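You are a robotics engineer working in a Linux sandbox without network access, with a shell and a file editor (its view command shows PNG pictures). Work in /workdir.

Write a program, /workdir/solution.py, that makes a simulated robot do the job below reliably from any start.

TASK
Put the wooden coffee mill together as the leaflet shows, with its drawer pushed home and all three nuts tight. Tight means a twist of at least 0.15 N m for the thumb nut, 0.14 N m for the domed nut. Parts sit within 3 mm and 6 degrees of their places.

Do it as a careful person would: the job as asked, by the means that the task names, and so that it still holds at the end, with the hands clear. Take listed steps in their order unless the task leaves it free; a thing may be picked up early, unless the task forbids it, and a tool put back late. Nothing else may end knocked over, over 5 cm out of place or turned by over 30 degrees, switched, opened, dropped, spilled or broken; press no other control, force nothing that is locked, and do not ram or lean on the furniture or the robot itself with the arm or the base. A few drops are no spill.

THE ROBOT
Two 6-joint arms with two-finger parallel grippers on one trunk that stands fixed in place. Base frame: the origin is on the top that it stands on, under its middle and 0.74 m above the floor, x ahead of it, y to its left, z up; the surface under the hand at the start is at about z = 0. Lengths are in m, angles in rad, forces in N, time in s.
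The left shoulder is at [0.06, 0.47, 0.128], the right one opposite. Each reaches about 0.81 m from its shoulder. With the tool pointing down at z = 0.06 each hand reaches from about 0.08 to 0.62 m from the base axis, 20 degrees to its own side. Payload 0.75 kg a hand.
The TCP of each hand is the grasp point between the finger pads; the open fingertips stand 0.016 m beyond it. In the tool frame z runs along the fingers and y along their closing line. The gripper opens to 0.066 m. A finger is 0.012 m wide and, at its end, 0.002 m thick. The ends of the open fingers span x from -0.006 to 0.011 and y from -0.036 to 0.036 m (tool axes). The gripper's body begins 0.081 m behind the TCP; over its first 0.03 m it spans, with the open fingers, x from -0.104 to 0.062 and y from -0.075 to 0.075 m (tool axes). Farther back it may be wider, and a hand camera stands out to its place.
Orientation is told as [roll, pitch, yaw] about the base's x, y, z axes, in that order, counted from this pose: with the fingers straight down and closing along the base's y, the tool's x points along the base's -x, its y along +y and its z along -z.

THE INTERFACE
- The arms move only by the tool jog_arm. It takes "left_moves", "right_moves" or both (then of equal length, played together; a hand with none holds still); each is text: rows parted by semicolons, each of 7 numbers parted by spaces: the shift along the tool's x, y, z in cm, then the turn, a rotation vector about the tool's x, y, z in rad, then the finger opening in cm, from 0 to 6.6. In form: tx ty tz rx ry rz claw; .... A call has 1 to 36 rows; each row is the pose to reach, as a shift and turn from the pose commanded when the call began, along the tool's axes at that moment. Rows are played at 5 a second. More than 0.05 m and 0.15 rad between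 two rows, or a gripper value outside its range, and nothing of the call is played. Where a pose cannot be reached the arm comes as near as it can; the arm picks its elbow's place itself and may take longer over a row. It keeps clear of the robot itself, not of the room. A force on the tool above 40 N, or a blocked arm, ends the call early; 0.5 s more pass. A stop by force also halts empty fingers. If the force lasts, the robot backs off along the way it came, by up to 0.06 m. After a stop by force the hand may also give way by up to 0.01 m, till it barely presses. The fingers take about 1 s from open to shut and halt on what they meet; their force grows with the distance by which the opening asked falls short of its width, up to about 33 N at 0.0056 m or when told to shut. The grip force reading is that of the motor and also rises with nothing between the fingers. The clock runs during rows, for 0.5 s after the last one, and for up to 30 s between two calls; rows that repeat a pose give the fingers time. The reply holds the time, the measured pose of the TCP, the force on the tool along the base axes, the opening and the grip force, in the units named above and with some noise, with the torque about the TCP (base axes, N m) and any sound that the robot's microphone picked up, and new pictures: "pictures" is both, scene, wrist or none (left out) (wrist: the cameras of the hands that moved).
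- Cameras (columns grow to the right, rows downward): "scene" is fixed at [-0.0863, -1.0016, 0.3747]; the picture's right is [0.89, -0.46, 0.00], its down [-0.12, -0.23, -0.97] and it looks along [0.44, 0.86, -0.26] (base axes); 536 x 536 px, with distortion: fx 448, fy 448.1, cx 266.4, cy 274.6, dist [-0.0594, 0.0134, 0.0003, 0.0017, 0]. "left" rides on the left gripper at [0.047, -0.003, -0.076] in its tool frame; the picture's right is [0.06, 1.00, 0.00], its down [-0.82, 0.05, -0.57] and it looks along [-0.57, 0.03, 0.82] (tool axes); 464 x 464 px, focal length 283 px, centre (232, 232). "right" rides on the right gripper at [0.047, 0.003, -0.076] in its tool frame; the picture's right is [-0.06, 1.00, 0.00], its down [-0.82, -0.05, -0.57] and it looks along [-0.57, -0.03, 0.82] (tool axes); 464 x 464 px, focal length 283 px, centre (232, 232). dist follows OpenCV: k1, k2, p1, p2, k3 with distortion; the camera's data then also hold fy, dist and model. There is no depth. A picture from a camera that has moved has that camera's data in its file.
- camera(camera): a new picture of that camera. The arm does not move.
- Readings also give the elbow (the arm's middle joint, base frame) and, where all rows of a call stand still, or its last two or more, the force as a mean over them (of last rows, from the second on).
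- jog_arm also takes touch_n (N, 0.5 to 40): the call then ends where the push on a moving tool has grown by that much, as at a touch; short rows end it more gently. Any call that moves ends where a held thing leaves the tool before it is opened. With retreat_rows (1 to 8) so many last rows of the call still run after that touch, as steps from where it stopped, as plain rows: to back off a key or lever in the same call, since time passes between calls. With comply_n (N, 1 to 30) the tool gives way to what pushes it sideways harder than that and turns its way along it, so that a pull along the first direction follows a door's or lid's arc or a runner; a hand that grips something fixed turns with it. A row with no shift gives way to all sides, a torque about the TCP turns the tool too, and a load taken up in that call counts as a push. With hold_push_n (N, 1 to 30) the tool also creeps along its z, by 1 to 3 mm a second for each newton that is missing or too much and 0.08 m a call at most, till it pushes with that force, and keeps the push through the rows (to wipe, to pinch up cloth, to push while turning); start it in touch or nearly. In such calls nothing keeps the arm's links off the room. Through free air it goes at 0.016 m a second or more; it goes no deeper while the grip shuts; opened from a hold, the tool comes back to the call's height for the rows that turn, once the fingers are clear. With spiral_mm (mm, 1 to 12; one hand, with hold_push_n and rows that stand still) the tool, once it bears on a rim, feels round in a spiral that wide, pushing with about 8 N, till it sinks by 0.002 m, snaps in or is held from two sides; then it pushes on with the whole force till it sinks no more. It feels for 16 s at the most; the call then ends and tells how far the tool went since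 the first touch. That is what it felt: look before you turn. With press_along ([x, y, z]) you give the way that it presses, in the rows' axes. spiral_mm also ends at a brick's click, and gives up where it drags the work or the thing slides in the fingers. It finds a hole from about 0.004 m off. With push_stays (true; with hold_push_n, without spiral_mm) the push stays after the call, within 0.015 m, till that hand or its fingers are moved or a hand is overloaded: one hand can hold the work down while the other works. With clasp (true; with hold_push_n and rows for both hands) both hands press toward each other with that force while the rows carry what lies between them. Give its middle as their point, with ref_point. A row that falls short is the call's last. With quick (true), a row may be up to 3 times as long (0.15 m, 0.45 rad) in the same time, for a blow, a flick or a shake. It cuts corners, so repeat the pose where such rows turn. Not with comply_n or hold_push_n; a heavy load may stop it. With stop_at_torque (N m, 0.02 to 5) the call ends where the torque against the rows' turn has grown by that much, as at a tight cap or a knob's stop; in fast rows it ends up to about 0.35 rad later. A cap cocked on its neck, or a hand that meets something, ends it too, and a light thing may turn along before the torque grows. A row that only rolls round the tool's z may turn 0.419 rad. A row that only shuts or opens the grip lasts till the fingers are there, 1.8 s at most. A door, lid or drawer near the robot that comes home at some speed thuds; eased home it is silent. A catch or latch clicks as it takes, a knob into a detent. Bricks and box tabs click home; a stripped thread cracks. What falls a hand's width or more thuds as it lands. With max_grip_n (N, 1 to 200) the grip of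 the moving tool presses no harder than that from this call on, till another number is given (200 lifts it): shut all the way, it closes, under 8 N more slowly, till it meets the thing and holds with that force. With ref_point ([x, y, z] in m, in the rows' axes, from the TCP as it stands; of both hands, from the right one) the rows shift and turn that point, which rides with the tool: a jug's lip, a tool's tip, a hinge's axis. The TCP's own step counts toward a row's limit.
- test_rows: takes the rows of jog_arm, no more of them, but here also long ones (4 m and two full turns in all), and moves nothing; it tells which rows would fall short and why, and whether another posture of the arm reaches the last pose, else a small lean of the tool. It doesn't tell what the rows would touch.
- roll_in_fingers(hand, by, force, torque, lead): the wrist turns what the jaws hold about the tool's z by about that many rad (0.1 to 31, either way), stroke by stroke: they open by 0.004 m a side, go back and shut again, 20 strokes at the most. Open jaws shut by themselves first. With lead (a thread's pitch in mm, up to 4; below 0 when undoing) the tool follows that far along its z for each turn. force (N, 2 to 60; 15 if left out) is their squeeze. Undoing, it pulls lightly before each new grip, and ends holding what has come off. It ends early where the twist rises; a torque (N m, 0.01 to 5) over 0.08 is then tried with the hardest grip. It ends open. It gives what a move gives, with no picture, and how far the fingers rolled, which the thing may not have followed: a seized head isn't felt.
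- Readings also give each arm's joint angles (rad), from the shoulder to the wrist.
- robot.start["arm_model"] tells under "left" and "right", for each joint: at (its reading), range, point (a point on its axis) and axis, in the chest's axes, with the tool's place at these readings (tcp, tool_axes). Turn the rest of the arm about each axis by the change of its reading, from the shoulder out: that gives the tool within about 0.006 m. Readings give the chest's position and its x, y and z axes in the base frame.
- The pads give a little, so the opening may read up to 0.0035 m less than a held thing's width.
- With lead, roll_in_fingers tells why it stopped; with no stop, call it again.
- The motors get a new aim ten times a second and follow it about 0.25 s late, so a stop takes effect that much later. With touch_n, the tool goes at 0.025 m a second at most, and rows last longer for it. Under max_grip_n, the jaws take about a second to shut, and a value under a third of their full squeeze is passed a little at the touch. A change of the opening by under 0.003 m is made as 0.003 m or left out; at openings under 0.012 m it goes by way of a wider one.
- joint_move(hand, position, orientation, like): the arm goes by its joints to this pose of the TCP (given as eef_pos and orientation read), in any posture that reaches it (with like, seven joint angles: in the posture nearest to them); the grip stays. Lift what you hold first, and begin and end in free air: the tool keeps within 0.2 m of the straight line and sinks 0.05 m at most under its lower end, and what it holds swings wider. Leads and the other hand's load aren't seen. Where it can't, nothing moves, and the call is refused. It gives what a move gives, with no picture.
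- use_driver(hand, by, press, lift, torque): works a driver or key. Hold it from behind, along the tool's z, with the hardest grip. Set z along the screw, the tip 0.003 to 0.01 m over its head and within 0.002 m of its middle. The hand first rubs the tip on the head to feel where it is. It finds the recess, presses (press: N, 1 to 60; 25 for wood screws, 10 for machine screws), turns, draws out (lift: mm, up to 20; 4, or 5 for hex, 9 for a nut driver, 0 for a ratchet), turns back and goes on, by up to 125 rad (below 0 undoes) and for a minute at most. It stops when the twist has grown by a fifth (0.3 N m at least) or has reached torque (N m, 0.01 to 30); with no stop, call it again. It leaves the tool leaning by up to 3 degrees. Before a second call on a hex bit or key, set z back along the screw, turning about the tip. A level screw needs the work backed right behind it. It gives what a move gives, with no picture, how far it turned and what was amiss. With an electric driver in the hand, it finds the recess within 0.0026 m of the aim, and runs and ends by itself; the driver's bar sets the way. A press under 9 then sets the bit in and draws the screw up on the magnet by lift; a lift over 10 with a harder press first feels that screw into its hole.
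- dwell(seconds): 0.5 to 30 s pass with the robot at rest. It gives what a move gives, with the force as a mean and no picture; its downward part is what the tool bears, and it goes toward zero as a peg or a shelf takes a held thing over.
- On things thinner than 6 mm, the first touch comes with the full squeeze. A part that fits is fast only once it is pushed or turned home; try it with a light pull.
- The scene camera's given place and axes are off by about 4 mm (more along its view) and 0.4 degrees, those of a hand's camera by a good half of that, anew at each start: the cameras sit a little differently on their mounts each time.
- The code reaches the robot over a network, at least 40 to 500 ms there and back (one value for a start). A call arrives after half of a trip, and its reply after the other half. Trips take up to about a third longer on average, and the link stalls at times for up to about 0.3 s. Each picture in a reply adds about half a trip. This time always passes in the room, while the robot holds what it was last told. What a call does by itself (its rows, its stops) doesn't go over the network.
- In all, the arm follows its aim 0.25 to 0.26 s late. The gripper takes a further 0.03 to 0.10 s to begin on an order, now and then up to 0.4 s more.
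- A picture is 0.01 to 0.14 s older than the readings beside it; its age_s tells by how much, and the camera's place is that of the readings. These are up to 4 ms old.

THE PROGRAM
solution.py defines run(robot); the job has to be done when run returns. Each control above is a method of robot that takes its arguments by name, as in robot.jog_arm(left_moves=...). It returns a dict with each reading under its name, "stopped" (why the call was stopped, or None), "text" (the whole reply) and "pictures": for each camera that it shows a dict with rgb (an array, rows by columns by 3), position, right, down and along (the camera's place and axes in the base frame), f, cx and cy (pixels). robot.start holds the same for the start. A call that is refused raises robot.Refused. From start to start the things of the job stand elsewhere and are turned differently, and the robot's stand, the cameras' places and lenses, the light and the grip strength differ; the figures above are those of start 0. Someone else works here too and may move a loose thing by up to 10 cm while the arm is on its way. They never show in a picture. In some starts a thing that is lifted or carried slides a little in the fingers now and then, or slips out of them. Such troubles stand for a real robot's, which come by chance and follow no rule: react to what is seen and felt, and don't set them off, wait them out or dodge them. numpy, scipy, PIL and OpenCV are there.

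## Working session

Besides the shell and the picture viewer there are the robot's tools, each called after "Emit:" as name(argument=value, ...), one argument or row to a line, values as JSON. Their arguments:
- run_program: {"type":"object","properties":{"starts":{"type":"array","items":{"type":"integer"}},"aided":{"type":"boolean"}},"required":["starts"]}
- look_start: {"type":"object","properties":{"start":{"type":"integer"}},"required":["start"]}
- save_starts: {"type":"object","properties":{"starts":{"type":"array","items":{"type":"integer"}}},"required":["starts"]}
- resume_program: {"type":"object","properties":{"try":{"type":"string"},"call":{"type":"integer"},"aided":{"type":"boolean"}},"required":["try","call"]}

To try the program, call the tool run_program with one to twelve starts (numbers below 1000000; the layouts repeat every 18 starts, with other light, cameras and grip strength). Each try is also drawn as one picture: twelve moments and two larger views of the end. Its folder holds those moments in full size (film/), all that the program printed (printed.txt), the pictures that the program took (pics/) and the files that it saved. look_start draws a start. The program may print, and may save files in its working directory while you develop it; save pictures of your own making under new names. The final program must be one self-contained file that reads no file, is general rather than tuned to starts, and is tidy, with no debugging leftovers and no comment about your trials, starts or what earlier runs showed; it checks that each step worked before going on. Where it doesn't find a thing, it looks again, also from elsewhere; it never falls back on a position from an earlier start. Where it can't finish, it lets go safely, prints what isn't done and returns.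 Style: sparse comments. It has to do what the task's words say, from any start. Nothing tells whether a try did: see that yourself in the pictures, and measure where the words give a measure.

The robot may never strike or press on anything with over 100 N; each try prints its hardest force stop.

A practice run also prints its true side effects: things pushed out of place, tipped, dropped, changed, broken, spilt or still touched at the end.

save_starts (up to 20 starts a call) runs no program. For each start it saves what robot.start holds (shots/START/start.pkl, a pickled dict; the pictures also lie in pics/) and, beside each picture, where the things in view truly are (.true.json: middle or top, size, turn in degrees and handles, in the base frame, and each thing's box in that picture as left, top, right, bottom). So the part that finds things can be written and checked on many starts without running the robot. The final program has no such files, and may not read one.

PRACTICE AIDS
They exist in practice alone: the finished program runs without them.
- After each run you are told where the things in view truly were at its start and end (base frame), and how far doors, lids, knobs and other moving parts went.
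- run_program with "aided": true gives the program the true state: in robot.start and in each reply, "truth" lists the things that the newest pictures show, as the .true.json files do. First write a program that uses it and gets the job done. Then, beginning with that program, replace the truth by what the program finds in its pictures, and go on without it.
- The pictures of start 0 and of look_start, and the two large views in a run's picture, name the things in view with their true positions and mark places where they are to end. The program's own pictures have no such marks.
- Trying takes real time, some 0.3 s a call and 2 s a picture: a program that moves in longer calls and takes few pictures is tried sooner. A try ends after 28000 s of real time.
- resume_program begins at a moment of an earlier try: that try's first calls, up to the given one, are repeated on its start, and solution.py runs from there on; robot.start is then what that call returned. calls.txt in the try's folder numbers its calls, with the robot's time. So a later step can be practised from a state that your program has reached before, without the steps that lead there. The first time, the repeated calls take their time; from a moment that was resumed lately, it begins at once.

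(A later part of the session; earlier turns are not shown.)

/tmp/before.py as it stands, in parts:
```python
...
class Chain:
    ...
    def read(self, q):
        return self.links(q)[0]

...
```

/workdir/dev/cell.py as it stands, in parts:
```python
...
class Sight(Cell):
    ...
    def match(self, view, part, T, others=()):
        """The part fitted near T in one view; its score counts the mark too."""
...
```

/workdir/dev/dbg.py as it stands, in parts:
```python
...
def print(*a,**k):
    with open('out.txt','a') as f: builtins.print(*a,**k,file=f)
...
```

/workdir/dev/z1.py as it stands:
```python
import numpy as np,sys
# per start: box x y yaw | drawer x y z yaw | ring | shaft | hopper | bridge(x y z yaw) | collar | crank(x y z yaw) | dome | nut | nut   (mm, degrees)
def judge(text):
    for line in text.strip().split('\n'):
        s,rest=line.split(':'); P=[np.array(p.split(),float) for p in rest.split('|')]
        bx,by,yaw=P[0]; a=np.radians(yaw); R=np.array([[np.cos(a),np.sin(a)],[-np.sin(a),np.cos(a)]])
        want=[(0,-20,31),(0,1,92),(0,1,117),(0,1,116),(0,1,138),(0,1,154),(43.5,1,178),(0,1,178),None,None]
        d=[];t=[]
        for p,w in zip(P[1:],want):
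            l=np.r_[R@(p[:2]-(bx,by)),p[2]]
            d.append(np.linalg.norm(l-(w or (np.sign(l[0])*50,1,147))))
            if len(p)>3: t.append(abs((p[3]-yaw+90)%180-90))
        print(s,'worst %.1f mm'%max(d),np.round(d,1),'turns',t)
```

View /workdir/runs/070_start288/film.png

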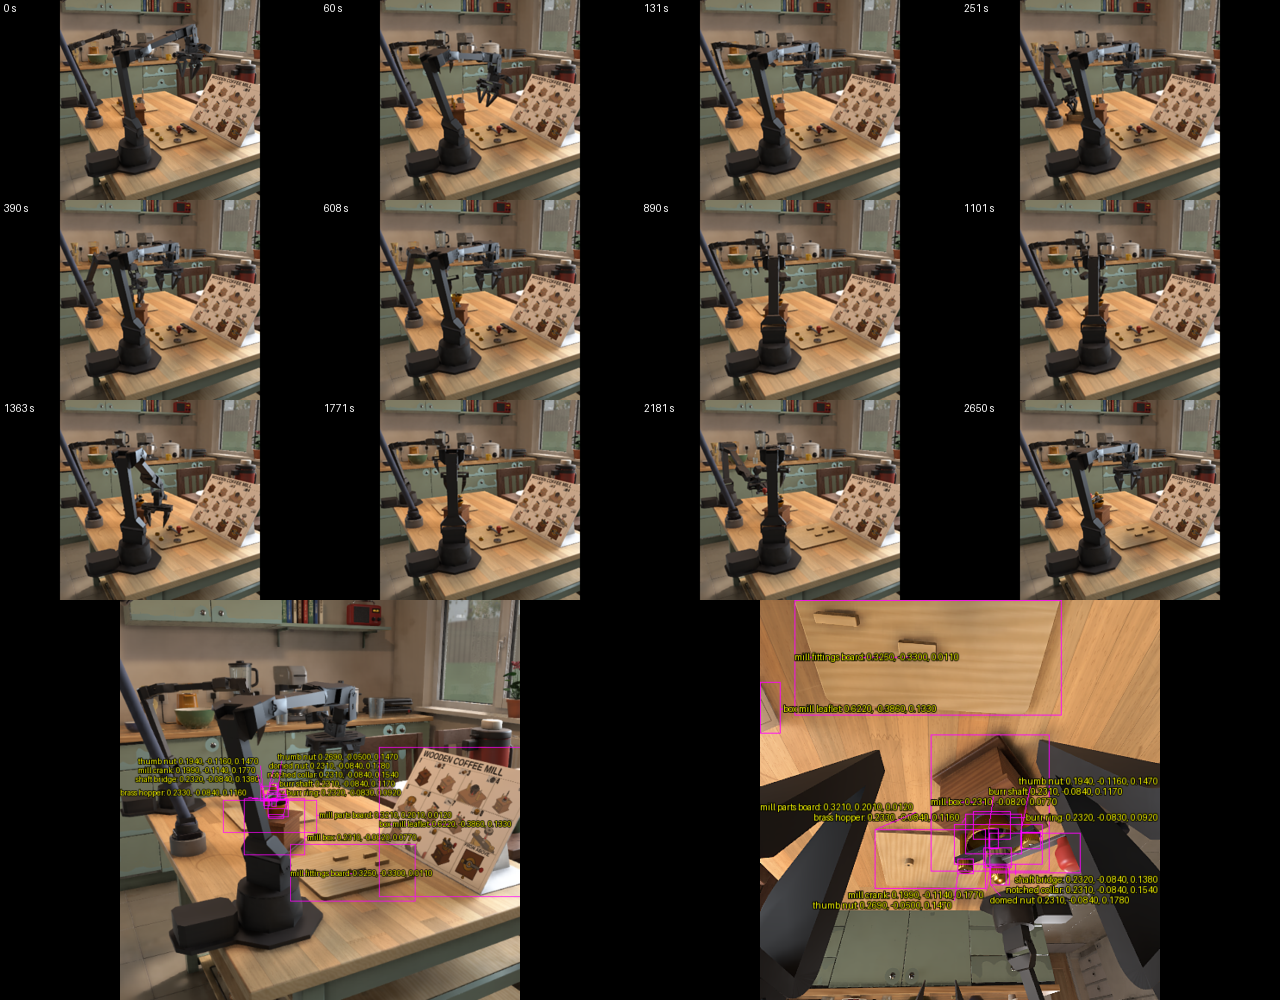

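```bash
cd /workdir; grep -l "stroke" runs/*/out.txt | tail -30 | tr '\n' ' '; echo; for r in 044_start122 045_start123; do [ -f runs/$r/out.txt ] && grep -h "stroke\|run down\|bear\|TRUTH.*nut" runs/$r/out.txt | cut -c1-170 | head -60; done; grep -n "class ThumbNut" -A50 dev/parts.py | head -80
```

```text
runs/042_start107/out.txt runs/043_start108/out.txt runs/043_start109/out.txt runs/043_start110/out.txt runs/043_start111/out.txt runs/043_start112/out.txt runs/043_start113/out.txt runs/043_start114/out.txt runs/043_start115/out.txt runs/043_start116/out.txt runs/043_start117/out.txt runs/044_start120/out.txt runs/044_start121/out.txt runs/044_start122/out.txt runs/044_start123/out.txt runs/044_start124/out.txt runs/044_start125/out.txt runs/044_start126/out.txt runs/044_start127/out.txt runs/044_start129/out.txt runs/044_start130/out.txt runs/044_start131/out.txt runs/045_start128/out.txt runs/045_start133/out.txt runs/045_start135/out.txt runs/046_start136/out.txt runs/046_start137/out.txt runs/046_start139/out.txt runs/059_start245/out.txt runs/062_start122/out.txt 
[308] run down, left -0.0
   TRUTH mill box [0.245, -0.073] -92/0; mill crank [248 101  40] 2/0; thumb nut [-50   1 147] 49/0; thumb nut2 [237   8  16] 2/0
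[317] stroke 0.1 True 0.0206 -0.15 0.7 q6 0.04 -42.0
[325] stroke 0.22 False 0.021 0.18 -0.1 q6 0.52 -48.0
[332] stroke 0.22 False 0.0206 0.06 0.1 q6 0.65 -48.0
[339] stroke 0.21 False 0.0206 0.12 -0.8 q6 0.78 -50.0
[346] stroke 0.2 False 0.0206 0.15 -0.1 q6 0.92 -50.0
[353] stroke 0.19 False 0.0206 0.14 2.2 q6 1.04 -51.0
[360] stroke 0.18 False 0.0206 0.21 0.3 q6 1.19 -52.0
[369] stroke 0.18 True 0.021 -0.09 -0.4 q6 1.28 -54.0
   TRUTH mill box [0.25, -0.079] -97/0; thumb nut [-49   1 147] 43/0; thumb nut2 [230  23  16] 7/0
[434] run down, left -0.1
   TRUTH mill box [0.25, -0.082] -97/0; mill crank [230 116  40] 7/0; thumb nut [-50   1 147] 42/0; thumb nut2 [ 49   0 147] 46/0
[441] stroke 0.1 True 0.0206 -0.19 0.2 q6 0.01 -55.0 -51.0
[449] stroke 0.22 False 0.021 0.14 -0.3 q6 0.51 -55.0 -53.0
[457] stroke 0.22 False 0.0206 0.09 -0.8 q6 0.65 -55.0 -53.0
[465] stroke 0.21 False 0.0206 0.21 1.9 q6 0.77 -55.0 -54.0
[472] stroke 0.2 False 0.0206 0.14 1.0 q6 0.94 -55.0 -54.0
[479] stroke 0.19 False 0.0206 0.17 2.0 q6 1.04 -56.0 -55.0
[487] stroke 0.18 True 0.0206 -0.15 -0.6 q6 1.17 -56.0 -56.0
   TRUTH mill box [0.251, -0.084] -99/0; thumb nut [-50   1 147] 43/0; thumb nut2 [ 50   2 147] 43/0
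[621] run down, left -5.3
   TRUTH mill box [0.251, -0.084] -99/0; mill crank [-31 -30 178] 227/0; domed nut [  0   1 178] 167/0
[628] stroke 0.1 True 0.0206 -0.05 0.0 q6 0.26 67.0 -56.0 -56.0
[636] stroke 0.22 False 0.0206 0.13 -0.2 q6 0.52 64.0 -56.0 -56.0
[645] stroke 0.22 False 0.0206 0.2 0.0 q6 0.66 64.0 -56.0 -56.0
[653] stroke 0.21 False 0.0206 0.13 0.8 q6 0.78 58.0 -56.0 -56.0
[660] stroke 0.2 False 0.021 0.21 -0.1 q6 0.91 55.0 -56.0 -56.0
[669] stroke 0.19 False 0.021 0.14 1.4 q6 1.04 56.0 -56.0 -56.0
[679] stroke 0.18 False 0.0206 0.12 -1.2 q6 1.18 56.0 -56.0 -56.0
[689] stroke 0.18 False 0.0206 0.16 0.4 q6 1.31 55.0 -56.0 -56.0
[698] stroke 0.18 False 0.0206 0.17 0.2 q6 1.43 55.0 -56.0 -56.0
[706] stroke 0.17 False 0.0206 0.17 -0.1 q6 1.56 55.0 -56.0 -56.0
[714] stroke 0.17 True 0.021 0.01 -0.6 q6 1.67 55.0 -56.0 -56.0
   TRUTH mill box [0.251, -0.085] -99/0; domed nut [  0   0 178] 155/0
   TRUTH mill box [0.251, -0.085] -99/0; grounds drawer [  1 -20  31] 0/0; burr ring [ 1  1 92] -51/0; burr shaft [  1   1 117] -10/1; brass hopper [  1   1 116] -33/0; s
249:class ThumbNut(Part):
250-    name, width = 'thumb nut', 0.022
251-    mark = wire(circle(3.25, 12, n=18))
252-    shape = lathe([(10.3, 0), (11, 0.8), (11, 11), (10, 12)]) + mark
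253-    solids = [drum(11, 0, 12)]
254-    entries, thread, shoulder, torque, reversible = (0.012,), 0.006, 0.012, 0.15, True
255-    falls, holds = ((0, 90),), straddles((0, 0, 6), 22, ACROSS) + straddles((0, 0, 6), 12, ENDWISE)
256-
257-    def __init__(self, x):
258-        super().__init__()
259-        self.seat = shift(x, 0, 0.141)
260-
261-    def grasps(self):
262-        return [(tool_pose((0, 0, 0.0187), yaw), 0) for yaw in YAWS]
263-
264-
265-class Collar(Part):
266-    name, width, period = 'collar', 0.035, np.pi / 2
267-    angles = np.radians(20.5 + np.add.outer(np.arange(12) * 30, (-9.5, -5.5, 5.5, 9.5))).ravel()
268-    radii = np.tile((16.65, 18.4, 18.4, 16.65), 12)
269-    teeth = radii[:, None] * np.c_[np.cos(angles), np.sin(angles), np.zeros(48)] / 1000
270-    mark = wire(square(3.85, 9))
271-    shape = loft([teeth, teeth + (0, 0, 0.009)]) + mark
272-    solids = [drum(18, 0, 9)]
273-    seat, entries, keyed, reversible = shift(z=0.1494), (0.0306,), True, True
274-    falls, holds = ((0, 90),), straddles((0, 0, 4.5), 35, ACROSS) + straddles((0, 0, 4.5), 9, ENDWISE)
275-
276-    def grasps(self):
277-        return [(pinch(0, 0, 2.5, yaw), 0) for yaw in YAWS]
278-
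279-
280-class Crank(Part):
281-    name, width, rest, period = 'crank', 0.022, 0.020, 2 * np.pi
282-    mark = lathe([(6, 5), (6, 10.8), (13, 20.4), (13, 34.6), (10.3, 39.8)], 85, n=24)
283-    shape = lathe([(11, 0), (11, 11)]) + wire(square(3.8, 11)) + block(9.5, 92, -6, 6, 0, 5) + mark
284-    solids = [drum(11, 0, 11), prism(42, 6, 0, 5, 50), drum(13, 5, 40, 85)]
285-    seat, entries, keyed = shift(z=0.1584), (0.0216,), True
286-    falls, droop = ((90, 0), (-90, 0)), 0.2
287-    holds = straddles((85, 0, 27), 26, ACROSS) + straddles((0, 0, 5.5), 11, ENDWISE)
288-
289-    def grasps(self):
290-        return [(pinch(0, 0, 2.5, yaw, lean), lean) for yaw in (0, np.pi) for lean in LEANS[:2]]
291-
292-
293-class DomedNut(Part):
294-    name, width = 'domed nut', 0.022
295-    mark = lathe([(9.2, 11), (8.6, 13.6), (6.9, 16.3), (4, 18.3), (1, 19)])
296-    shape = lathe([(11, 0), (11, 10), (10, 11)]) + mark
297-    solids = [drum(11, 0, 19)]
298-    seat, entries, thread, pitch = shift(z=0.1694), (0.0106,), 0.0045, 0.00075
299-    shoulder, torque = 0.011, 0.14
```

```bash
cd /workdir; python3 - <<'E'
import glob,re
for f in sorted(glob.glob('runs/04[2-6]*/out.txt')):
    L=open(f).read().split('\n'); row=[]
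    for i,l in enumerate(L):
        if 'run down' in l:
            t=L[i+1]
            seat=re.findall(r'(thumb nut2?|domed nut) \[\s*(-?\d+)\s+(-?\d+)\s+(1[47]\d)\] (-?\d+)/',t)
            st=[]; j=i+1
            while j+1<len(L) and 'run down' not in L[j+1] and 'seated' not in L[j+1]:
                j+=1
                m=re.match(r'\[\d+\] stroke (\S+) (\S+)',L[j])
                if m and m.group(2)=='True': st.append(m.group(1))
            row.append('%s felt%s'%([int(s[4])%360 for s in seat],st[-1:] ))
    T=[l for l in L if 'TRUTH' in l]
    end=re.findall(r'(thumb nut2?|domed nut) \[\s*(-?\d+)\s+(-?\d+)\s+(1[47]\d)\] (-?\d+)/',T[-1]) if T else []
    print(f.split('/')[1],' '.join(row).replace("'",''),'END',[(s[0][0],int(s[4])%360) for s in end])
E
```

```text
042_start102 [30] felt[0.2] [26, 47] felt[0.22] [151] felt[0.17] END [('d', 266), ('t', 26), ('t', 43)]
042_start103 [178] felt[0.22] [16, 178] felt[0.22] [104] felt[0.22] END [('d', 218), ('t', 12), ('t', 179)]
042_start104 [44] felt[0.22] [41, 46] felt[0.22] [239] felt[0.2] END [('d', 286), ('t', 41), ('t', 41)]
042_start105 [54] felt[0.21] [48, 72] felt[0.22] [172] felt[0.22] END [('d', 296), ('t', 47), ('t', 64)]
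042_start106 [9] felt[] [7] felt[0.21] [5, 26] felt[0.22] [295] felt[0.2] END [('d', 317), ('t', 5), ('t', 21)]
042_start107 [71] felt[0.19] [61, 66] felt[0.2] [152] felt[0.19] END [('d', 288), ('t', 52), ('t', 66)]
043_start108 [44] felt[0.22] [51, 40] felt[0.22] [] felt[] [299] felt[] [266] felt[0.22] END [('d', 338), ('t', 42), ('t', 40)]
043_start109 [351] felt[0.18] [51, 346] felt[0.2] [183] felt[0.19] END [('d', 294), ('t', 46), ('t', 346)]
043_start110 [36] felt[0.22] [29, 49] felt[0.22] [292] felt[0.2] END [('d', 341), ('t', 28), ('t', 45)]
043_start111 [17] felt[0.2] [10, 60] felt[0.18] [180] felt[0.19] END [('d', 248), ('t', 11), ('t', 59)]
043_start112 [31] felt[0.2] [26, 53] felt[0.21] [155] felt[0.19] END [('d', 286), ('t', 26), ('t', 45)]
043_start113 [] felt[] [42] felt[0.21] [33, 57] felt[0.22] [157] felt[0.22] END [('d', 270), ('t', 34), ('t', 50)]
043_start114 [65] felt[0.21] [57, 39] felt[0.22] [125] felt[0.2] END [('d', 251), ('t', 57), ('t', 32)]
043_start115 [26] felt[0.2] [26, 21] felt[0.21] [188] felt[0.21] END [('d', 281), ('t', 26), ('t', 22)]
043_start116 [39] felt[0.22] [39, 47] felt[0.21] [124] felt[0.2] END [('d', 247), ('t', 39), ('t', 38)]
043_start117 [10] felt[0.22] [5, 69] felt[0.22] [102] felt[0.21] END [('d', 241), ('t', 6), ('t', 66)]
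044_start120 [46] felt[0.19] [30, 41] felt[0.22] [113] felt[0.2] END [('d', 248), ('t', 28), ('t', 42)]
044_start121 [0] felt[0.19] [357, 352] felt[0.2] [115] felt[0.19] END [('d', 254), ('t', 357), ('t', 343)]
044_start122 [49] felt[0.18] [42, 46] felt[0.18] [167] felt[0.17] END [('d', 292), ('t', 43), ('t', 43)]
044_start123 [42] felt[0.22] [34, 71] felt[0.22] [189] felt[0.21] END [('d', 310), ('t', 34), ('t', 64)]
044_start124 [40] felt[0.22] [18, 32] felt[0.22] [246] felt[0.2] END [('d', 274), ('t', 12), ('t', 33)]
044_start125 [74] felt[0.22] [56, 65] felt[0.22] [142] felt[0.22] END [('d', 275), ('t', 50), ('t', 65)]
044_start126 [1] felt[0.22] [355, 47] felt[0.22] [191] felt[0.22] END [('d', 297), ('t', 355), ('t', 42)]
044_start127 [32] felt[0.22] [27, 49] felt[0.22] [157] felt[0.22] END [('d', 269), ('t', 27), ('t', 40)]
044_start128  END []
044_start129 [17] felt[0.2] [11, 51] felt[0.2] [190] felt[0.18] END [('d', 248), ('t', 11), ('t', 41)]
044_start130 [45] felt[0.22] [43, 52] felt[0.22] [151] felt[0.21] END [('d', 255), ('t', 42), ('t', 44)]
044_start131 [40] felt[0.2] [34, 42] felt[0.2] [135] felt[0.2] END [('d', 267), ('t', 35), ('t', 35)]
045_start128 [37] felt[0.22] [30, 246] felt[] [30, 353] felt[] [30, 102] felt[] [30, 209] felt[] END []
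045_start133 [42] felt[0.22] END []
045_start135 [324] felt[0.22] [317, 206] felt[] [318, 315] felt[] [318, 62] felt[] [318, 174] felt[] [318, 297] felt[0.22] [118] felt[0.21] END [('d', 249), ('t', 319), ('t', 290)]
046_start136 [331] felt[] [76] felt[] [181] felt[] [287] felt[] [288] felt[0.22] [43, 281] felt[0.22] [127] felt[0.22] END [('d', 242), ('t', 38), ('t', 281)]
046_start137 [88] felt[0.22] [16, 82] felt[0.22] [97] felt[] [48] felt[0.2] END [('d', 124), ('t', 9), ('t', 82)]
046_start138  END []
046_start139 [142] felt[0.21] [137, 349] felt[0.2] END []
```

Emit:
run_program(
  starts=[296,297,298,299,300,301],
)

```text
start 296: the program ran to its end; ended at 1523 s after 654 calls; force stops 0; side effects: none; picture: runs/071_start296/film.png
truly, at the start (base frame, m): mill box middle [0.268, -0.11, 0.077], turned -74.0 degrees; grounds drawer middle [0.29, 0.278, 0.031], turned -109.0 degrees; burr ring middle [0.405, 0.255, 0.027], turned -109.0 degrees; burr shaft middle [0.358, 0.165, 0.075], turned -109.0 degrees; brass hopper middle [0.219, 0.16, 0.027], turned -109.0 degrees; shaft bridge middle [0.415, -0.368, 0.026], turned -93.0 degrees; notched collar middle [0.291, -0.453, 0.015], turned -93.0 degrees; mill crank middle [0.337, -0.358, 0.04], turned -93.0 degrees; domed nut middle [0.233, -0.4, 0.02], turned -93.0 degrees; thumb nut middle [0.249, -0.281, 0.016], turned -93.0 degrees; thumb nut middle [0.246, -0.341, 0.016], turned -93.0 degrees; box mill leaflet middle [0.582, -0.412, 0.133], turned -92.0 degrees; mill fittings board middle [0.325, -0.364, 0.011], turned -93.0 degrees; mill parts board middle [0.308, 0.204, 0.012], turned -109.0 degrees
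truly, at the end (base frame, m): mill box middle [0.27, -0.081, 0.077], turned -80.0 degrees; grounds drawer middle [0.25, -0.083, 0.031], turned -80.0 degrees; burr ring middle [0.271, -0.081, 0.092], turned -158.0 degrees; burr shaft middle [0.271, -0.081, 0.117], turned 180.0 degrees; brass hopper middle [0.271, -0.08, 0.116], turned -102.0 degrees; shaft bridge middle [0.271, -0.081, 0.138], turned -81.0 degrees; notched collar middle [0.272, -0.082, 0.154], turned -86.0 degrees; mill crank middle [0.279, -0.125, 0.177], turned -80.0 degrees; domed nut middle [0.271, -0.082, 0.179], turned 155.0 degrees; thumb nut middle [0.28, -0.13, 0.147], turned -56.0 degrees; thumb nut middle [0.263, -0.031, 0.147], turned -26.0 degrees; mill fittings board middle [0.325, -0.364, 0.011], turned -93.0 degrees; mill parts board middle [0.308, 0.204, 0.012], turned -109.0 degrees; box mill leaflet middle [0.582, -0.412, 0.133], turned -92.0 degrees
Trouble with the domed nut: the domed nut slipped out of the fingers.
The mill is together.

start 297: the program ran to its end; ended at 2326 s after 1008 calls; force stops 0; side effects: none; picture: runs/071_start297/film.png
truly, at the start (base frame, m): mill box middle [0.226, -0.077, 0.077], turned -65.0 degrees; grounds drawer middle [0.28, 0.3, 0.031], turned -94.0 degrees; burr ring middle [0.397, 0.307, 0.027], turned -94.0 degrees; burr shaft middle [0.375, 0.208, 0.075], turned -94.0 degrees; brass hopper middle [0.241, 0.168, 0.027], turned -94.0 degrees; shaft bridge middle [0.417, -0.332, 0.026], turned -82.0 degrees; notched collar middle [0.311, -0.438, 0.015], turned -82.0 degrees; mill crank middle [0.339, -0.337, 0.04], turned -82.0 degrees; domed nut middle [0.244, -0.397, 0.02], turned -82.0 degrees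; thumb nut middle [0.237, -0.277, 0.016], turned -82.0 degrees; thumb nut middle [0.246, -0.336, 0.016], turned -82.0 degrees; mill fittings board middle [0.328, -0.345, 0.011], turned -82.0 degrees; box mill leaflet middle [0.62, -0.388, 0.133], turned -87.0 degrees; mill parts board middle [0.316, 0.232, 0.012], turned -94.0 degrees
truly, at the end (base frame, m): mill box middle [0.286, -0.077, 0.077], turned -84.0 degrees; grounds drawer middle [0.266, -0.079, 0.031], turned -84.0 degrees; burr ring middle [0.287, -0.078, 0.092], turned -120.0 degrees; burr shaft middle [0.288, -0.078, 0.117], turned -95.0 degrees; brass hopper middle [0.287, -0.079, 0.116], turned -86.0 degrees; shaft bridge middle [0.288, -0.078, 0.138], turned -84.0 degrees; notched collar middle [0.288, -0.079, 0.154], turned -1.0 degrees; mill crank middle [0.292, -0.122, 0.177], turned -85.0 degrees; domed nut middle [0.288, -0.079, 0.178], turned -62.0 degrees; thumb nut middle [0.292, -0.127, 0.147], turned -49.0 degrees; thumb nut middle [0.283, -0.028, 0.147], turned -77.0 degrees; mill fittings board middle [0.328, -0.344, 0.011], turned -82.0 degrees; mill parts board middle [0.316, 0.232, 0.012], turned -94.0 degrees; box mill leaflet middle [0.62, -0.388, 0.133], turned -87.0 degrees
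Trouble with the drawer: the drawer slipped out of the fingers.
Trouble with the burr ring: the burr ring slipped out of the fingers.
Trouble with the domed nut: the domed nut slipped out of the fingers.
Trouble with the domed nut: the domed nut is not where it was.
Trouble with the domed nut: the domed nut is not where it was.
Trouble with the domed nut: the domed nut is not where it was.
Trouble with the domed nut: the domed nut is not where it was.
The mill is together.

start 298: the program ran to its end; ended at 2111 s after 885 calls; force stops 0; side effects: none; picture: runs/071_start298/film.png
truly, at the start (base frame, m): mill box middle [0.265, -0.102, 0.077], turned -121.0 degrees; grounds drawer middle [0.282, 0.316, 0.031], turned -107.0 degrees; burr ring middle [0.397, 0.297, 0.027], turned -107.0 degrees; burr shaft middle [0.354, 0.205, 0.075], turned -107.0 degrees; brass hopper middle [0.215, 0.195, 0.027], turned -107.0 degrees; shaft bridge middle [0.418, -0.357, 0.026], turned -91.0 degrees; notched collar middle [0.296, -0.445, 0.015], turned -91.0 degrees; mill crank middle [0.34, -0.349, 0.04], turned -91.0 degrees; domed nut middle [0.237, -0.394, 0.02], turned -91.0 degrees; thumb nut middle [0.249, -0.274, 0.016], turned -91.0 degrees; thumb nut middle [0.248, -0.334, 0.016], turned -91.0 degrees; mill fittings board middle [0.328, -0.355, 0.011], turned -91.0 degrees; mill parts board middle [0.303, 0.242, 0.012], turned -107.0 degrees; box mill leaflet middle [0.614, -0.397, 0.133], turned -86.0 degrees
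truly, at the end (base frame, m): mill box middle [0.268, -0.09, 0.077], turned -134.0 degrees; grounds drawer middle [0.254, -0.075, 0.031], turned -134.0 degrees; burr ring middle [0.269, -0.091, 0.092], turned 159.0 degrees; burr shaft middle [0.268, -0.092, 0.117], turned -139.0 degrees; brass hopper middle [0.268, -0.091, 0.116], turned -148.0 degrees; shaft bridge middle [0.268, -0.091, 0.138], turned -135.0 degrees; notched collar middle [0.268, -0.092, 0.154], turned -55.0 degrees; mill crank middle [0.237, -0.123, 0.177], turned -134.0 degrees; domed nut middle [0.268, -0.092, 0.179], turned -152.0 degrees; thumb nut middle [0.304, -0.055, 0.147], turned -102.0 degrees; thumb nut middle [0.234, -0.127, 0.147], turned -77.0 degrees; mill parts board middle [0.303, 0.242, 0.012], turned -107.0 degrees; mill fittings board middle [0.328, -0.355, 0.011], turned -91.0 degrees; box mill leaflet middle [0.614, -0.397, 0.133], turned -86.0 degrees
Trouble with the hopper: the hopper is not where it was.
The mill is together.

start 299: the program ran to its end; ended at 1396 s after 642 calls; force stops 0; side effects: none; picture: runs/071_start299/film.png
truly, at the start (base frame, m): mill box middle [0.271, -0.033, 0.077], turned -71.0 degrees; grounds drawer middle [0.276, 0.304, 0.031], turned -90.0 degrees; burr ring middle [0.392, 0.319, 0.027], turned -90.0 degrees; burr shaft middle [0.376, 0.219, 0.075], turned -90.0 degrees; brass hopper middle [0.246, 0.169, 0.027], turned -90.0 degrees; shaft bridge middle [0.418, -0.334, 0.026], turned -86.0 degrees; notched collar middle [0.305, -0.433, 0.015], turned -86.0 degrees; mill crank middle [0.34, -0.334, 0.04], turned -86.0 degrees; domed nut middle [0.241, -0.387, 0.02], turned -86.0 degrees;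 thumb nut middle [0.243, -0.267, 0.016], turned -86.0 degrees; thumb nut middle [0.247, -0.327, 0.016], turned -86.0 degrees; mill parts board middle [0.316, 0.239, 0.012], turned -90.0 degrees; mill fittings board middle [0.328, -0.341, 0.011], turned -86.0 degrees; box mill leaflet middle [0.623, -0.385, 0.133], turned -85.0 degrees
truly, at the end (base frame, m): mill box middle [0.25, -0.055, 0.077], turned -94.0 degrees; grounds drawer middle [0.23, -0.053, 0.031], turned -94.0 degrees; burr ring middle [0.251, -0.055, 0.092], turned -154.0 degrees; burr shaft middle [0.251, -0.056, 0.117], turned 166.0 degrees; brass hopper middle [0.251, -0.054, 0.116], turned -151.0 degrees; shaft bridge middle [0.251, -0.055, 0.138], turned -93.0 degrees; notched collar middle [0.251, -0.056, 0.154], turned -10.0 degrees; mill crank middle [0.248, -0.1, 0.178], turned -94.0 degrees; domed nut middle [0.251, -0.056, 0.178], turned 173.0 degrees; thumb nut middle [0.248, -0.105, 0.147], turned -48.0 degrees; thumb nut middle [0.254, -0.005, 0.147], turned -51.0 degrees; mill fittings board middle [0.328, -0.341, 0.011], turned -86.0 degrees; mill parts board middle [0.316, 0.241, 0.012], turned -90.0 degrees; box mill leaflet middle [0.623, -0.385, 0.133], turned -85.0 degrees
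The mill is together.

start 300: the program ran to its end; ended at 1696 s after 693 calls; force stops 0; side effects: none; picture: runs/071_start300/film.png
truly, at the start (base frame, m): mill box middle [0.227, -0.046, 0.077], turned -72.0 degrees; grounds drawer middle [0.273, 0.272, 0.031], turned -90.0 degrees; burr ring middle [0.389, 0.287, 0.027], turned -90.0 degrees; burr shaft middle [0.374, 0.187, 0.075], turned -90.0 degrees; brass hopper middle [0.244, 0.137, 0.027], turned -90.0 degrees; shaft bridge middle [0.415, -0.332, 0.026], turned -90.0 degrees; notched collar middle [0.295, -0.421, 0.015], turned -90.0 degrees; mill crank middle [0.337, -0.325, 0.04], turned -90.0 degrees; domed nut middle [0.235, -0.371, 0.02], turned -90.0 degrees; thumb nut middle [0.245, -0.251, 0.016], turned -90.0 degrees; thumb nut middle [0.245, -0.311, 0.016], turned -90.0 degrees; mill parts board middle [0.314, 0.207, 0.012], turned -90.0 degrees; mill fittings board middle [0.325, -0.332, 0.011], turned -90.0 degrees; box mill leaflet middle [0.604, -0.401, 0.133], turned -98.0 degrees
truly, at the end (base frame, m): mill box middle [0.263, -0.078, 0.077], turned -74.0 degrees; grounds drawer middle [0.244, -0.082, 0.031], turned -74.0 degrees; burr ring middle [0.265, -0.078, 0.092], turned -139.0 degrees; burr shaft middle [0.264, -0.078, 0.117], turned -174.0 degrees; brass hopper middle [0.264, -0.078, 0.116], turned -117.0 degrees; shaft bridge middle [0.264, -0.077, 0.138], turned -74.0 degrees; notched collar middle [0.264, -0.078, 0.154], turned -82.0 degrees; mill crank middle [0.276, -0.12, 0.178], turned -74.0 degrees; domed nut middle [0.264, -0.078, 0.178], turned 173.0 degrees; thumb nut middle [0.25, -0.029, 0.147], turned -36.0 degrees;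 thumb nut middle [0.278, -0.125, 0.147], turned -48.0 degrees; mill fittings board middle [0.325, -0.332, 0.011], turned -90.0 degrees; mill parts board middle [0.313, 0.208, 0.012], turned -90.0 degrees; box mill leaflet middle [0.604, -0.401, 0.133], turned -98.0 degrees
Trouble with the hopper: the hopper is not where it was.
Trouble with the crank: the crank slipped out of the fingers.
The mill is together.

start 301: the program ran to its end; ended at 1585 s after 672 calls; force stops 0; side effects: none; picture: runs/071_start301/film.png
truly, at the start (base frame, m): mill box middle [0.243, -0.061, 0.077], turned -63.0 degrees; grounds drawer middle [0.279, 0.27, 0.031], turned -90.0 degrees; burr ring middle [0.395, 0.285, 0.027], turned -90.0 degrees; burr shaft middle [0.379, 0.185, 0.075], turned -90.0 degrees; brass hopper middle [0.249, 0.135, 0.027], turned -90.0 degrees; shaft bridge middle [0.415, -0.33, 0.026], turned -90.0 degrees; notched collar middle [0.295, -0.42, 0.015], turned -90.0 degrees; mill crank middle [0.337, -0.324, 0.04], turned -90.0 degrees; domed nut middle [0.235, -0.37, 0.02], turned -90.0 degrees; thumb nut middle [0.245, -0.25, 0.016], turned -90.0 degrees; thumb nut middle [0.245, -0.31, 0.016], turned -90.0 degrees; mill parts board middle [0.32, 0.205, 0.012], turned -90.0 degrees; mill fittings board middle [0.325, -0.33, 0.011], turned -90.0 degrees; box mill leaflet middle [0.612, -0.407, 0.133], turned -93.0 degrees
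truly, at the end (base frame, m): mill box middle [0.275, -0.043, 0.077], turned -68.0 degrees; grounds drawer middle [0.256, -0.05, 0.031], turned -68.0 degrees; burr ring middle [0.275, -0.043, 0.092], turned -127.0 degrees; burr shaft middle [0.275, -0.044, 0.117], turned -168.0 degrees; brass hopper middle [0.275, -0.043, 0.116], turned -69.0 degrees; shaft bridge middle [0.276, -0.043, 0.138], turned -68.0 degrees; notched collar middle [0.276, -0.044, 0.154], turned -76.0 degrees; mill crank middle [0.292, -0.084, 0.178], turned -68.0 degrees; domed nut middle [0.276, -0.044, 0.178], turned -176.0 degrees; thumb nut middle [0.256, 0.003, 0.147], turned -69.0 degrees; thumb nut middle [0.295, -0.089, 0.147], turned -103.0 degrees; mill fittings board middle [0.325, -0.33, 0.011], turned -90.0 degrees; mill parts board middle [0.32, 0.205, 0.012], turned -90.0 degrees; box mill leaflet middle [0.612, -0.407, 0.133], turned -93.0 degrees
The mill is together.
```

```bash
cd /workdir; cat > dev/z4.py <<'E'
exec(open('/workdir/dev/z1.py').read())
judge('''
296: 270 -81 -80|250 -83 31 -80|271 -81 92|271 -81 117|271 -80 116|271 -81 138 -81|272 -82 154|279 -125 177 -80|271 -82 179|280 -130 147|263 -31 147
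297: 286 -77 -84|266 -79 31 -84|287 -78 92|288 -78 117|287 -79 116|288 -78 138 -84|288 -79 154|292 -122 177 -85|288 -79 178|292 -127 147|283 -28 147
298: 268 -90 -134|254 -75 31 -134|269 -91 92|268 -92 117|268 -91 116|268 -91 138 -135|268 -92 154|237 -123 177 -134|268 -92 179|304 -55 147|234 -127 147
299: 250 -55 -94|230 -53 31 -94|251 -55 92|251 -56 117|251 -54 116|251 -55 138 -93|251 -56 154|248 -100 178 -94|251 -56 178|248 -105 147|254 -5 147
300: 263 -78 -74|244 -82 31 -74|265 -78 92|264 -78 117|264 -78 116|264 -77 138 -74|264 -78 154|276 -120 178 -74|264 -78 178|250 -29 147|278 -125 147
301: 275 -43 -68|256 -50 31 -68|275 -43 92|275 -44 117|275 -43 116|276 -43 138 -68|276 -44 154|292 -84 178 -68|276 -44 178|256 3 147|295 -89 147
''')
E
python3 dev/z4.py; cat dev/k4.py dev/k5.py; ls runs/071_start297/pics | wc -l; ls runs/071_start297/pics | tail -4
```

```text
296 worst 1.7 mm [1.5 0.2 0.2 0.8 0.2 1.6 1.7 1.5 0.3 0.9] turns [np.float64(0.0), np.float64(1.0), np.float64(0.0)]
297 worst 2.3 mm [0.1 1.1 1.5 2.1 1.5 2.3 2.1 2.3 0.4 1.5] turns [np.float64(0.0), np.float64(0.0), np.float64(1.0)]
298 worst 2.1 mm [1.2 0.4 1.5 0.8 0.8 1.5 2.1 1.8 0.6 0.3] turns [np.float64(0.0), np.float64(1.0), np.float64(0.0)]
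299 worst 1.5 mm [0.6 0.1 0.9 1.1 0.1 0.9 1.5 0.9 0.5 0.5] turns [np.float64(0.0), np.float64(1.0), np.float64(0.0)]
300 worst 1.5 mm [1.5 1.1 0.3 0.3 0.7 0.3 0.5 0.3 0.7 0.8] turns [np.float64(0.0), np.float64(0.0), np.float64(0.0)]
301 worst 1.7 mm [0.7 1.  1.7 1.  0.4 1.4 1.1 1.4 1.4 0.3] turns [np.float64(0.0), np.float64(0.0), np.float64(0.0)]
import json,glob,re,sys
run,lo,hi=sys.argv[1],int(sys.argv[2]),int(sys.argv[3])
d=glob.glob(f'/workdir/runs/{run}*')[0]
calls=dict((int(l.split()[0]),l.strip()) for l in open(d+'/calls.txt'))
fs=sorted(glob.glob(d+'/pics/*.json'),key=lambda f:int(re.findall(r'(\d+)_\w+\.json',f)[0]))
for f in fs:
    n,c=re.findall(r'(\d+)_(\w+)\.json',f)[0]; j=json.load(open(f))
    if lo<=int(n)<=hi and 'position' in j: print(n,c,[round(x,3) for x in j['position']],[round(x,2) for x in j['along']])
from PIL import Image, ImageDraw
import numpy as np, sys, glob
d=glob.glob(f'/workdir/runs/{sys.argv[1]}*')[0]; ims=[]
for n in sys.argv[2:]:
    f=glob.glob(f'{d}/pics/{int(n):03d}_[lr]*.png')[0]
    im=Image.open(f).convert('RGB').rotate(180); ImageDraw.Draw(im).text((4,4),n,fill=(0,255,0)); ims.append(np.array(im))
c=3 if len(ims)>4 else 2
while len(ims)%c: ims.append(ims[0]*0)
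Image.fromarray(np.vstack([np.hstack(ims[i:i+c]) for i in range(0,len(ims),c)])).save('/workdir/v/a.png')
410
990_right.json
990_right.png
997_right.json
997_right.png
```

View /workdir/runs/071_start297/film.png

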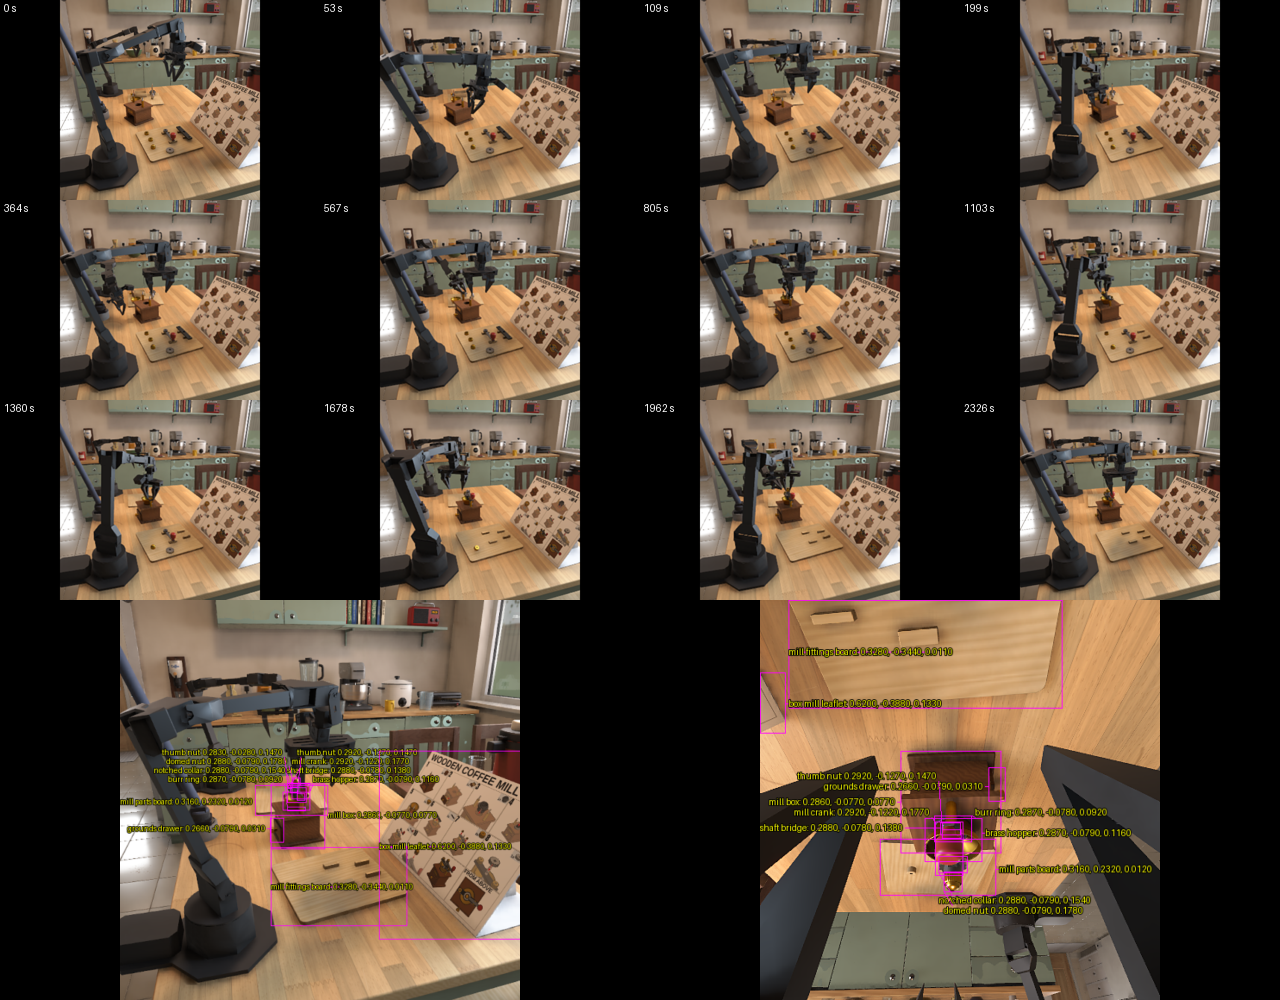

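```bash
cd /workdir; awk '$2>1520 && $2<1990' runs/071_start297/calls.txt | awk '{print $1,$2,$4}' | tr '\n' ';' | sed 's/jog_arm/j/g; s/camera/C/g' | cut -c1-3500; echo; python3 dev/k4.py 071_start297 690 880
```

```text
655 1521.8 j;656 1524.5 j;657 1527.0 j;658 1529.1 j;659 1530.2 j;660 1531.4 j;661 1533.3 j;662 1533.4 C;663 1537.3 j;664 1537.4 C;665 1539.7 j;666 1539.8 C;667 1543.2 j;668 1545.8 j;669 1548.5 j;670 1551.2 j;671 1554.0 j;672 1556.9 j;673 1558.8 j;674 1560.9 j;675 1562.8 j;676 1564.9 j;677 1566.8 j;678 1569.0 j;679 1570.8 j;680 1571.9 j;681 1573.8 j;682 1575.3 j;683 1575.4 C;684 1578.4 j;685 1581.8 j;686 1583.9 j;687 1590.1 j;688 1590.2 C;689 1592.5 j;690 1592.6 C;691 1595.8 j;692 1598.4 j;693 1601.1 j;694 1603.8 j;695 1606.3 j;696 1608.2 j;697 1609.3 j;698 1610.8 j;699 1612.7 j;700 1612.8 C;701 1617.6 j;702 1619.9 j;703 1623.3 j;704 1625.4 j;705 1626.8 j;706 1629.5 j;707 1632.7 j;708 1632.9 C;709 1638.5 j;710 1638.6 C;711 1640.8 j;712 1641.0 C;713 1644.0 j;714 1644.2 C;715 1646.8 j;716 1646.9 C;717 1656.2 j;718 1656.3 C;719 1661.4 j;720 1661.5 C;721 1665.0 j;722 1665.1 C;723 1671.8 j;724 1671.9 C;725 1673.5 j;726 1674.5 j;727 1678.3 j;728 1678.4 C;729 1683.5 j;730 1683.7 C;731 1688.7 j;732 1688.8 C;733 1692.2 j;734 1692.3 C;735 1698.1 j;736 1698.3 C;737 1699.6 j;738 1700.6 j;739 1704.2 j;740 1704.3 C;741 1709.9 j;742 1710.1 C;743 1715.1 j;744 1715.3 C;745 1718.7 j;746 1718.8 C;747 1725.9 j;748 1726.0 C;749 1727.5 j;750 1728.5 j;751 1732.3 j;752 1732.5 C;753 1738.5 j;754 1738.7 C;755 1743.8 j;756 1743.9 C;757 1747.4 j;758 1747.6 C;759 1755.3 j;760 1755.4 C;761 1756.8 j;762 1757.9 j;763 1761.9 j;764 1762.0 C;765 1767.5 j;766 1767.6 C;767 1772.7 j;768 1772.9 C;769 1776.3 j;770 1776.5 C;771 1784.0 j;772 1784.2 C;773 1786.3 j;774 1786.4 C;775 1789.5 j;776 1792.1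 j;777 1794.2 j;778 1795.2 j;779 1796.7 j;780 1798.6 j;781 1798.7 C;782 1803.3 j;783 1806.0 j;784 1808.5 j;785 1810.4 j;786 1811.4 j;787 1813.5 j;788 1816.0 j;789 1816.2 C;790 1819.4 j;791 1819.5 C;792 1824.6 j;793 1824.7 C;794 1832.9 j;795 1833.1 C;796 1835.2 j;797 1835.3 C;798 1838.4 j;799 1841.1 j;800 1843.8 j;801 1846.4 j;802 1848.5 j;803 1849.5 j;804 1851.0 j;805 1852.9 j;806 1853.1 C;807 1860.0 j;808 1862.7 j;809 1865.4 j;810 1868.0 j;811 1870.7 j;812 1873.4 j;813 1876.0 j;814 1877.8 j;815 1878.9 j;816 1880.8 j;817 1886.6 j;818 1886.7 C;819 1889.9 j;820 1890.1 C;821 1895.1 j;822 1895.3 C;823 1904.3 j;824 1907.7 j;825 1909.8 j;826 1914.9 j;827 1915.0 C;828 1917.1 j;829 1917.3 C;830 1920.4 j;831 1923.1 j;832 1925.8 j;833 1928.3 j;834 1930.2 j;835 1931.3 j;836 1932.8 j;837 1934.7 j;838 1934.8 C;839 1941.5 j;840 1941.7 C;841 1943.9 j;842 1944.0 C;843 1947.3 j;844 1950.0 j;845 1952.7 j;846 1955.6 j;847 1957.7 j;848 1959.6 j;849 1961.6 j;850 1963.6 j;851 1964.6 j;852 1967.9 j;853 1969.3 j;854 1970.4 j;855 1974.3 j;856 1974.4 C;857 1977.3 j;858 1980.0 j;859 1982.7 j;860 1983.7 j;861 1985.2 j;

703 right [0.265, -0.112, 0.26] [0.32, 0.48, -0.81]
706 right [0.336, -0.328, 0.154] [-0.05, 0.54, -0.84]
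708 right [0.337, -0.335, 0.135] [-0.04, 0.54, -0.84]
718 right [0.337, -0.337, 0.142] [-0.05, 0.53, -0.85]
720 right [0.289, -0.146, 0.293] [0.04, 0.51, -0.86]
722 right [0.285, -0.116, 0.294] [0.05, 0.53, -0.84]
739 right [0.289, -0.117, 0.275] [0.04, 0.54, -0.84]
744 right [0.202, -0.413, 0.142] [0.53, 0.23, -0.82]
747 right [0.205, -0.42, 0.125] [0.52, 0.24, -0.82]
757 right [0.204, -0.42, 0.132] [0.52, 0.23, -0.82]
765 right [0.174, -0.255, 0.306] [0.43, 0.58, -0.69]
767 right [0.141, -0.447, 0.291] [0.35, -0.09, -0.93]
769 right [0.143, -0.325, 0.287] [0.39, -0.08, -0.92]
771 right [0.162, -0.515, 0.261] [0.42, 0.33, -0.85]
773 right [0.186, -0.542, 0.274] [0.07, 0.43, -0.9]
775 right [0.228, -0.507, 0.158] [0.19, 0.49, -0.85]
777 right [0.194, -0.351, 0.15] [0.43, -0.43, -0.79]
779 right [0.235, -0.418, 0.18] [0.17, -0.05, -0.98]
781 right [0.294, -0.41, 0.147] [-0.02, -0.05, -1.0]
786 right [0.175, -0.252, 0.307] [0.42, 0.58, -0.69]
788 right [0.224, -0.517, 0.173] [0.19, 0.49, -0.85]
790 right [0.184, -0.341, 0.166] [0.43, -0.43, -0.79]
792 right [0.233, -0.418, 0.2] [0.18, -0.05, -0.98]
794 right [0.293, -0.39, 0.147] [0.01, -0.19, -0.98]
798 right [0.174, -0.252, 0.307] [0.43, 0.58, -0.7]
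800 right [0.221, -0.515, 0.17] [0.2, 0.49, -0.85]
802 right [0.183, -0.342, 0.168] [0.43, -0.42, -0.79]
804 right [0.232, -0.418, 0.2] [0.18, -0.05, -0.98]
806 right [0.273, -0.423, 0.152] [0.14, 0.03, -0.99]
810 right [0.175, -0.252, 0.308] [0.43, 0.58, -0.69]
812 right [0.221, -0.515, 0.17] [0.19, 0.5, -0.85]
814 right [0.185, -0.341, 0.167] [0.43, -0.43, -0.79]
816 right [0.232, -0.419, 0.199] [0.17, -0.05, -0.98]
818 right [0.308, -0.41, 0.141] [-0.12, -0.1, -0.99]
822 right [0.176, -0.256, 0.309] [0.43, 0.58, -0.69]
825 right [0.222, -0.515, 0.17] [0.19, 0.49, -0.85]
827 right [0.186, -0.339, 0.166] [0.43, -0.44, -0.79]
829 right [0.232, -0.418, 0.201] [0.18, -0.04, -0.98]
831 right [0.298, -0.426, 0.142] [-0.09, -0.07, -0.99]
833 right [0.286, -0.424, 0.129] [-0.09, -0.07, -0.99]
840 right [0.271, -0.419, 0.143] [-0.1, -0.08, -0.99]
848 right [0.192, -0.391, 0.168] [0.53, 0.22, -0.82]
850 right [0.277, -0.449, 0.171] [0.07, 0.52, -0.85]
852 right [0.197, -0.289, 0.168] [0.52, -0.32, -0.79]
854 right [0.319, -0.304, 0.142] [0.01, -0.22, -0.97]
856 right [0.308, -0.311, 0.13] [0.03, -0.21, -0.98]
865 right [0.299, -0.322, 0.144] [0.03, -0.21, -0.98]
878 right [0.192, -0.391, 0.17] [0.54, 0.21, -0.82]
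880 right [0.276, -0.449, 0.17] [0.07, 0.52, -0.85]
```

```bash
cd /workdir; python3 dev/k5.py 071_start297 779 781 794 806 818 831
```

```text
(no output)
```

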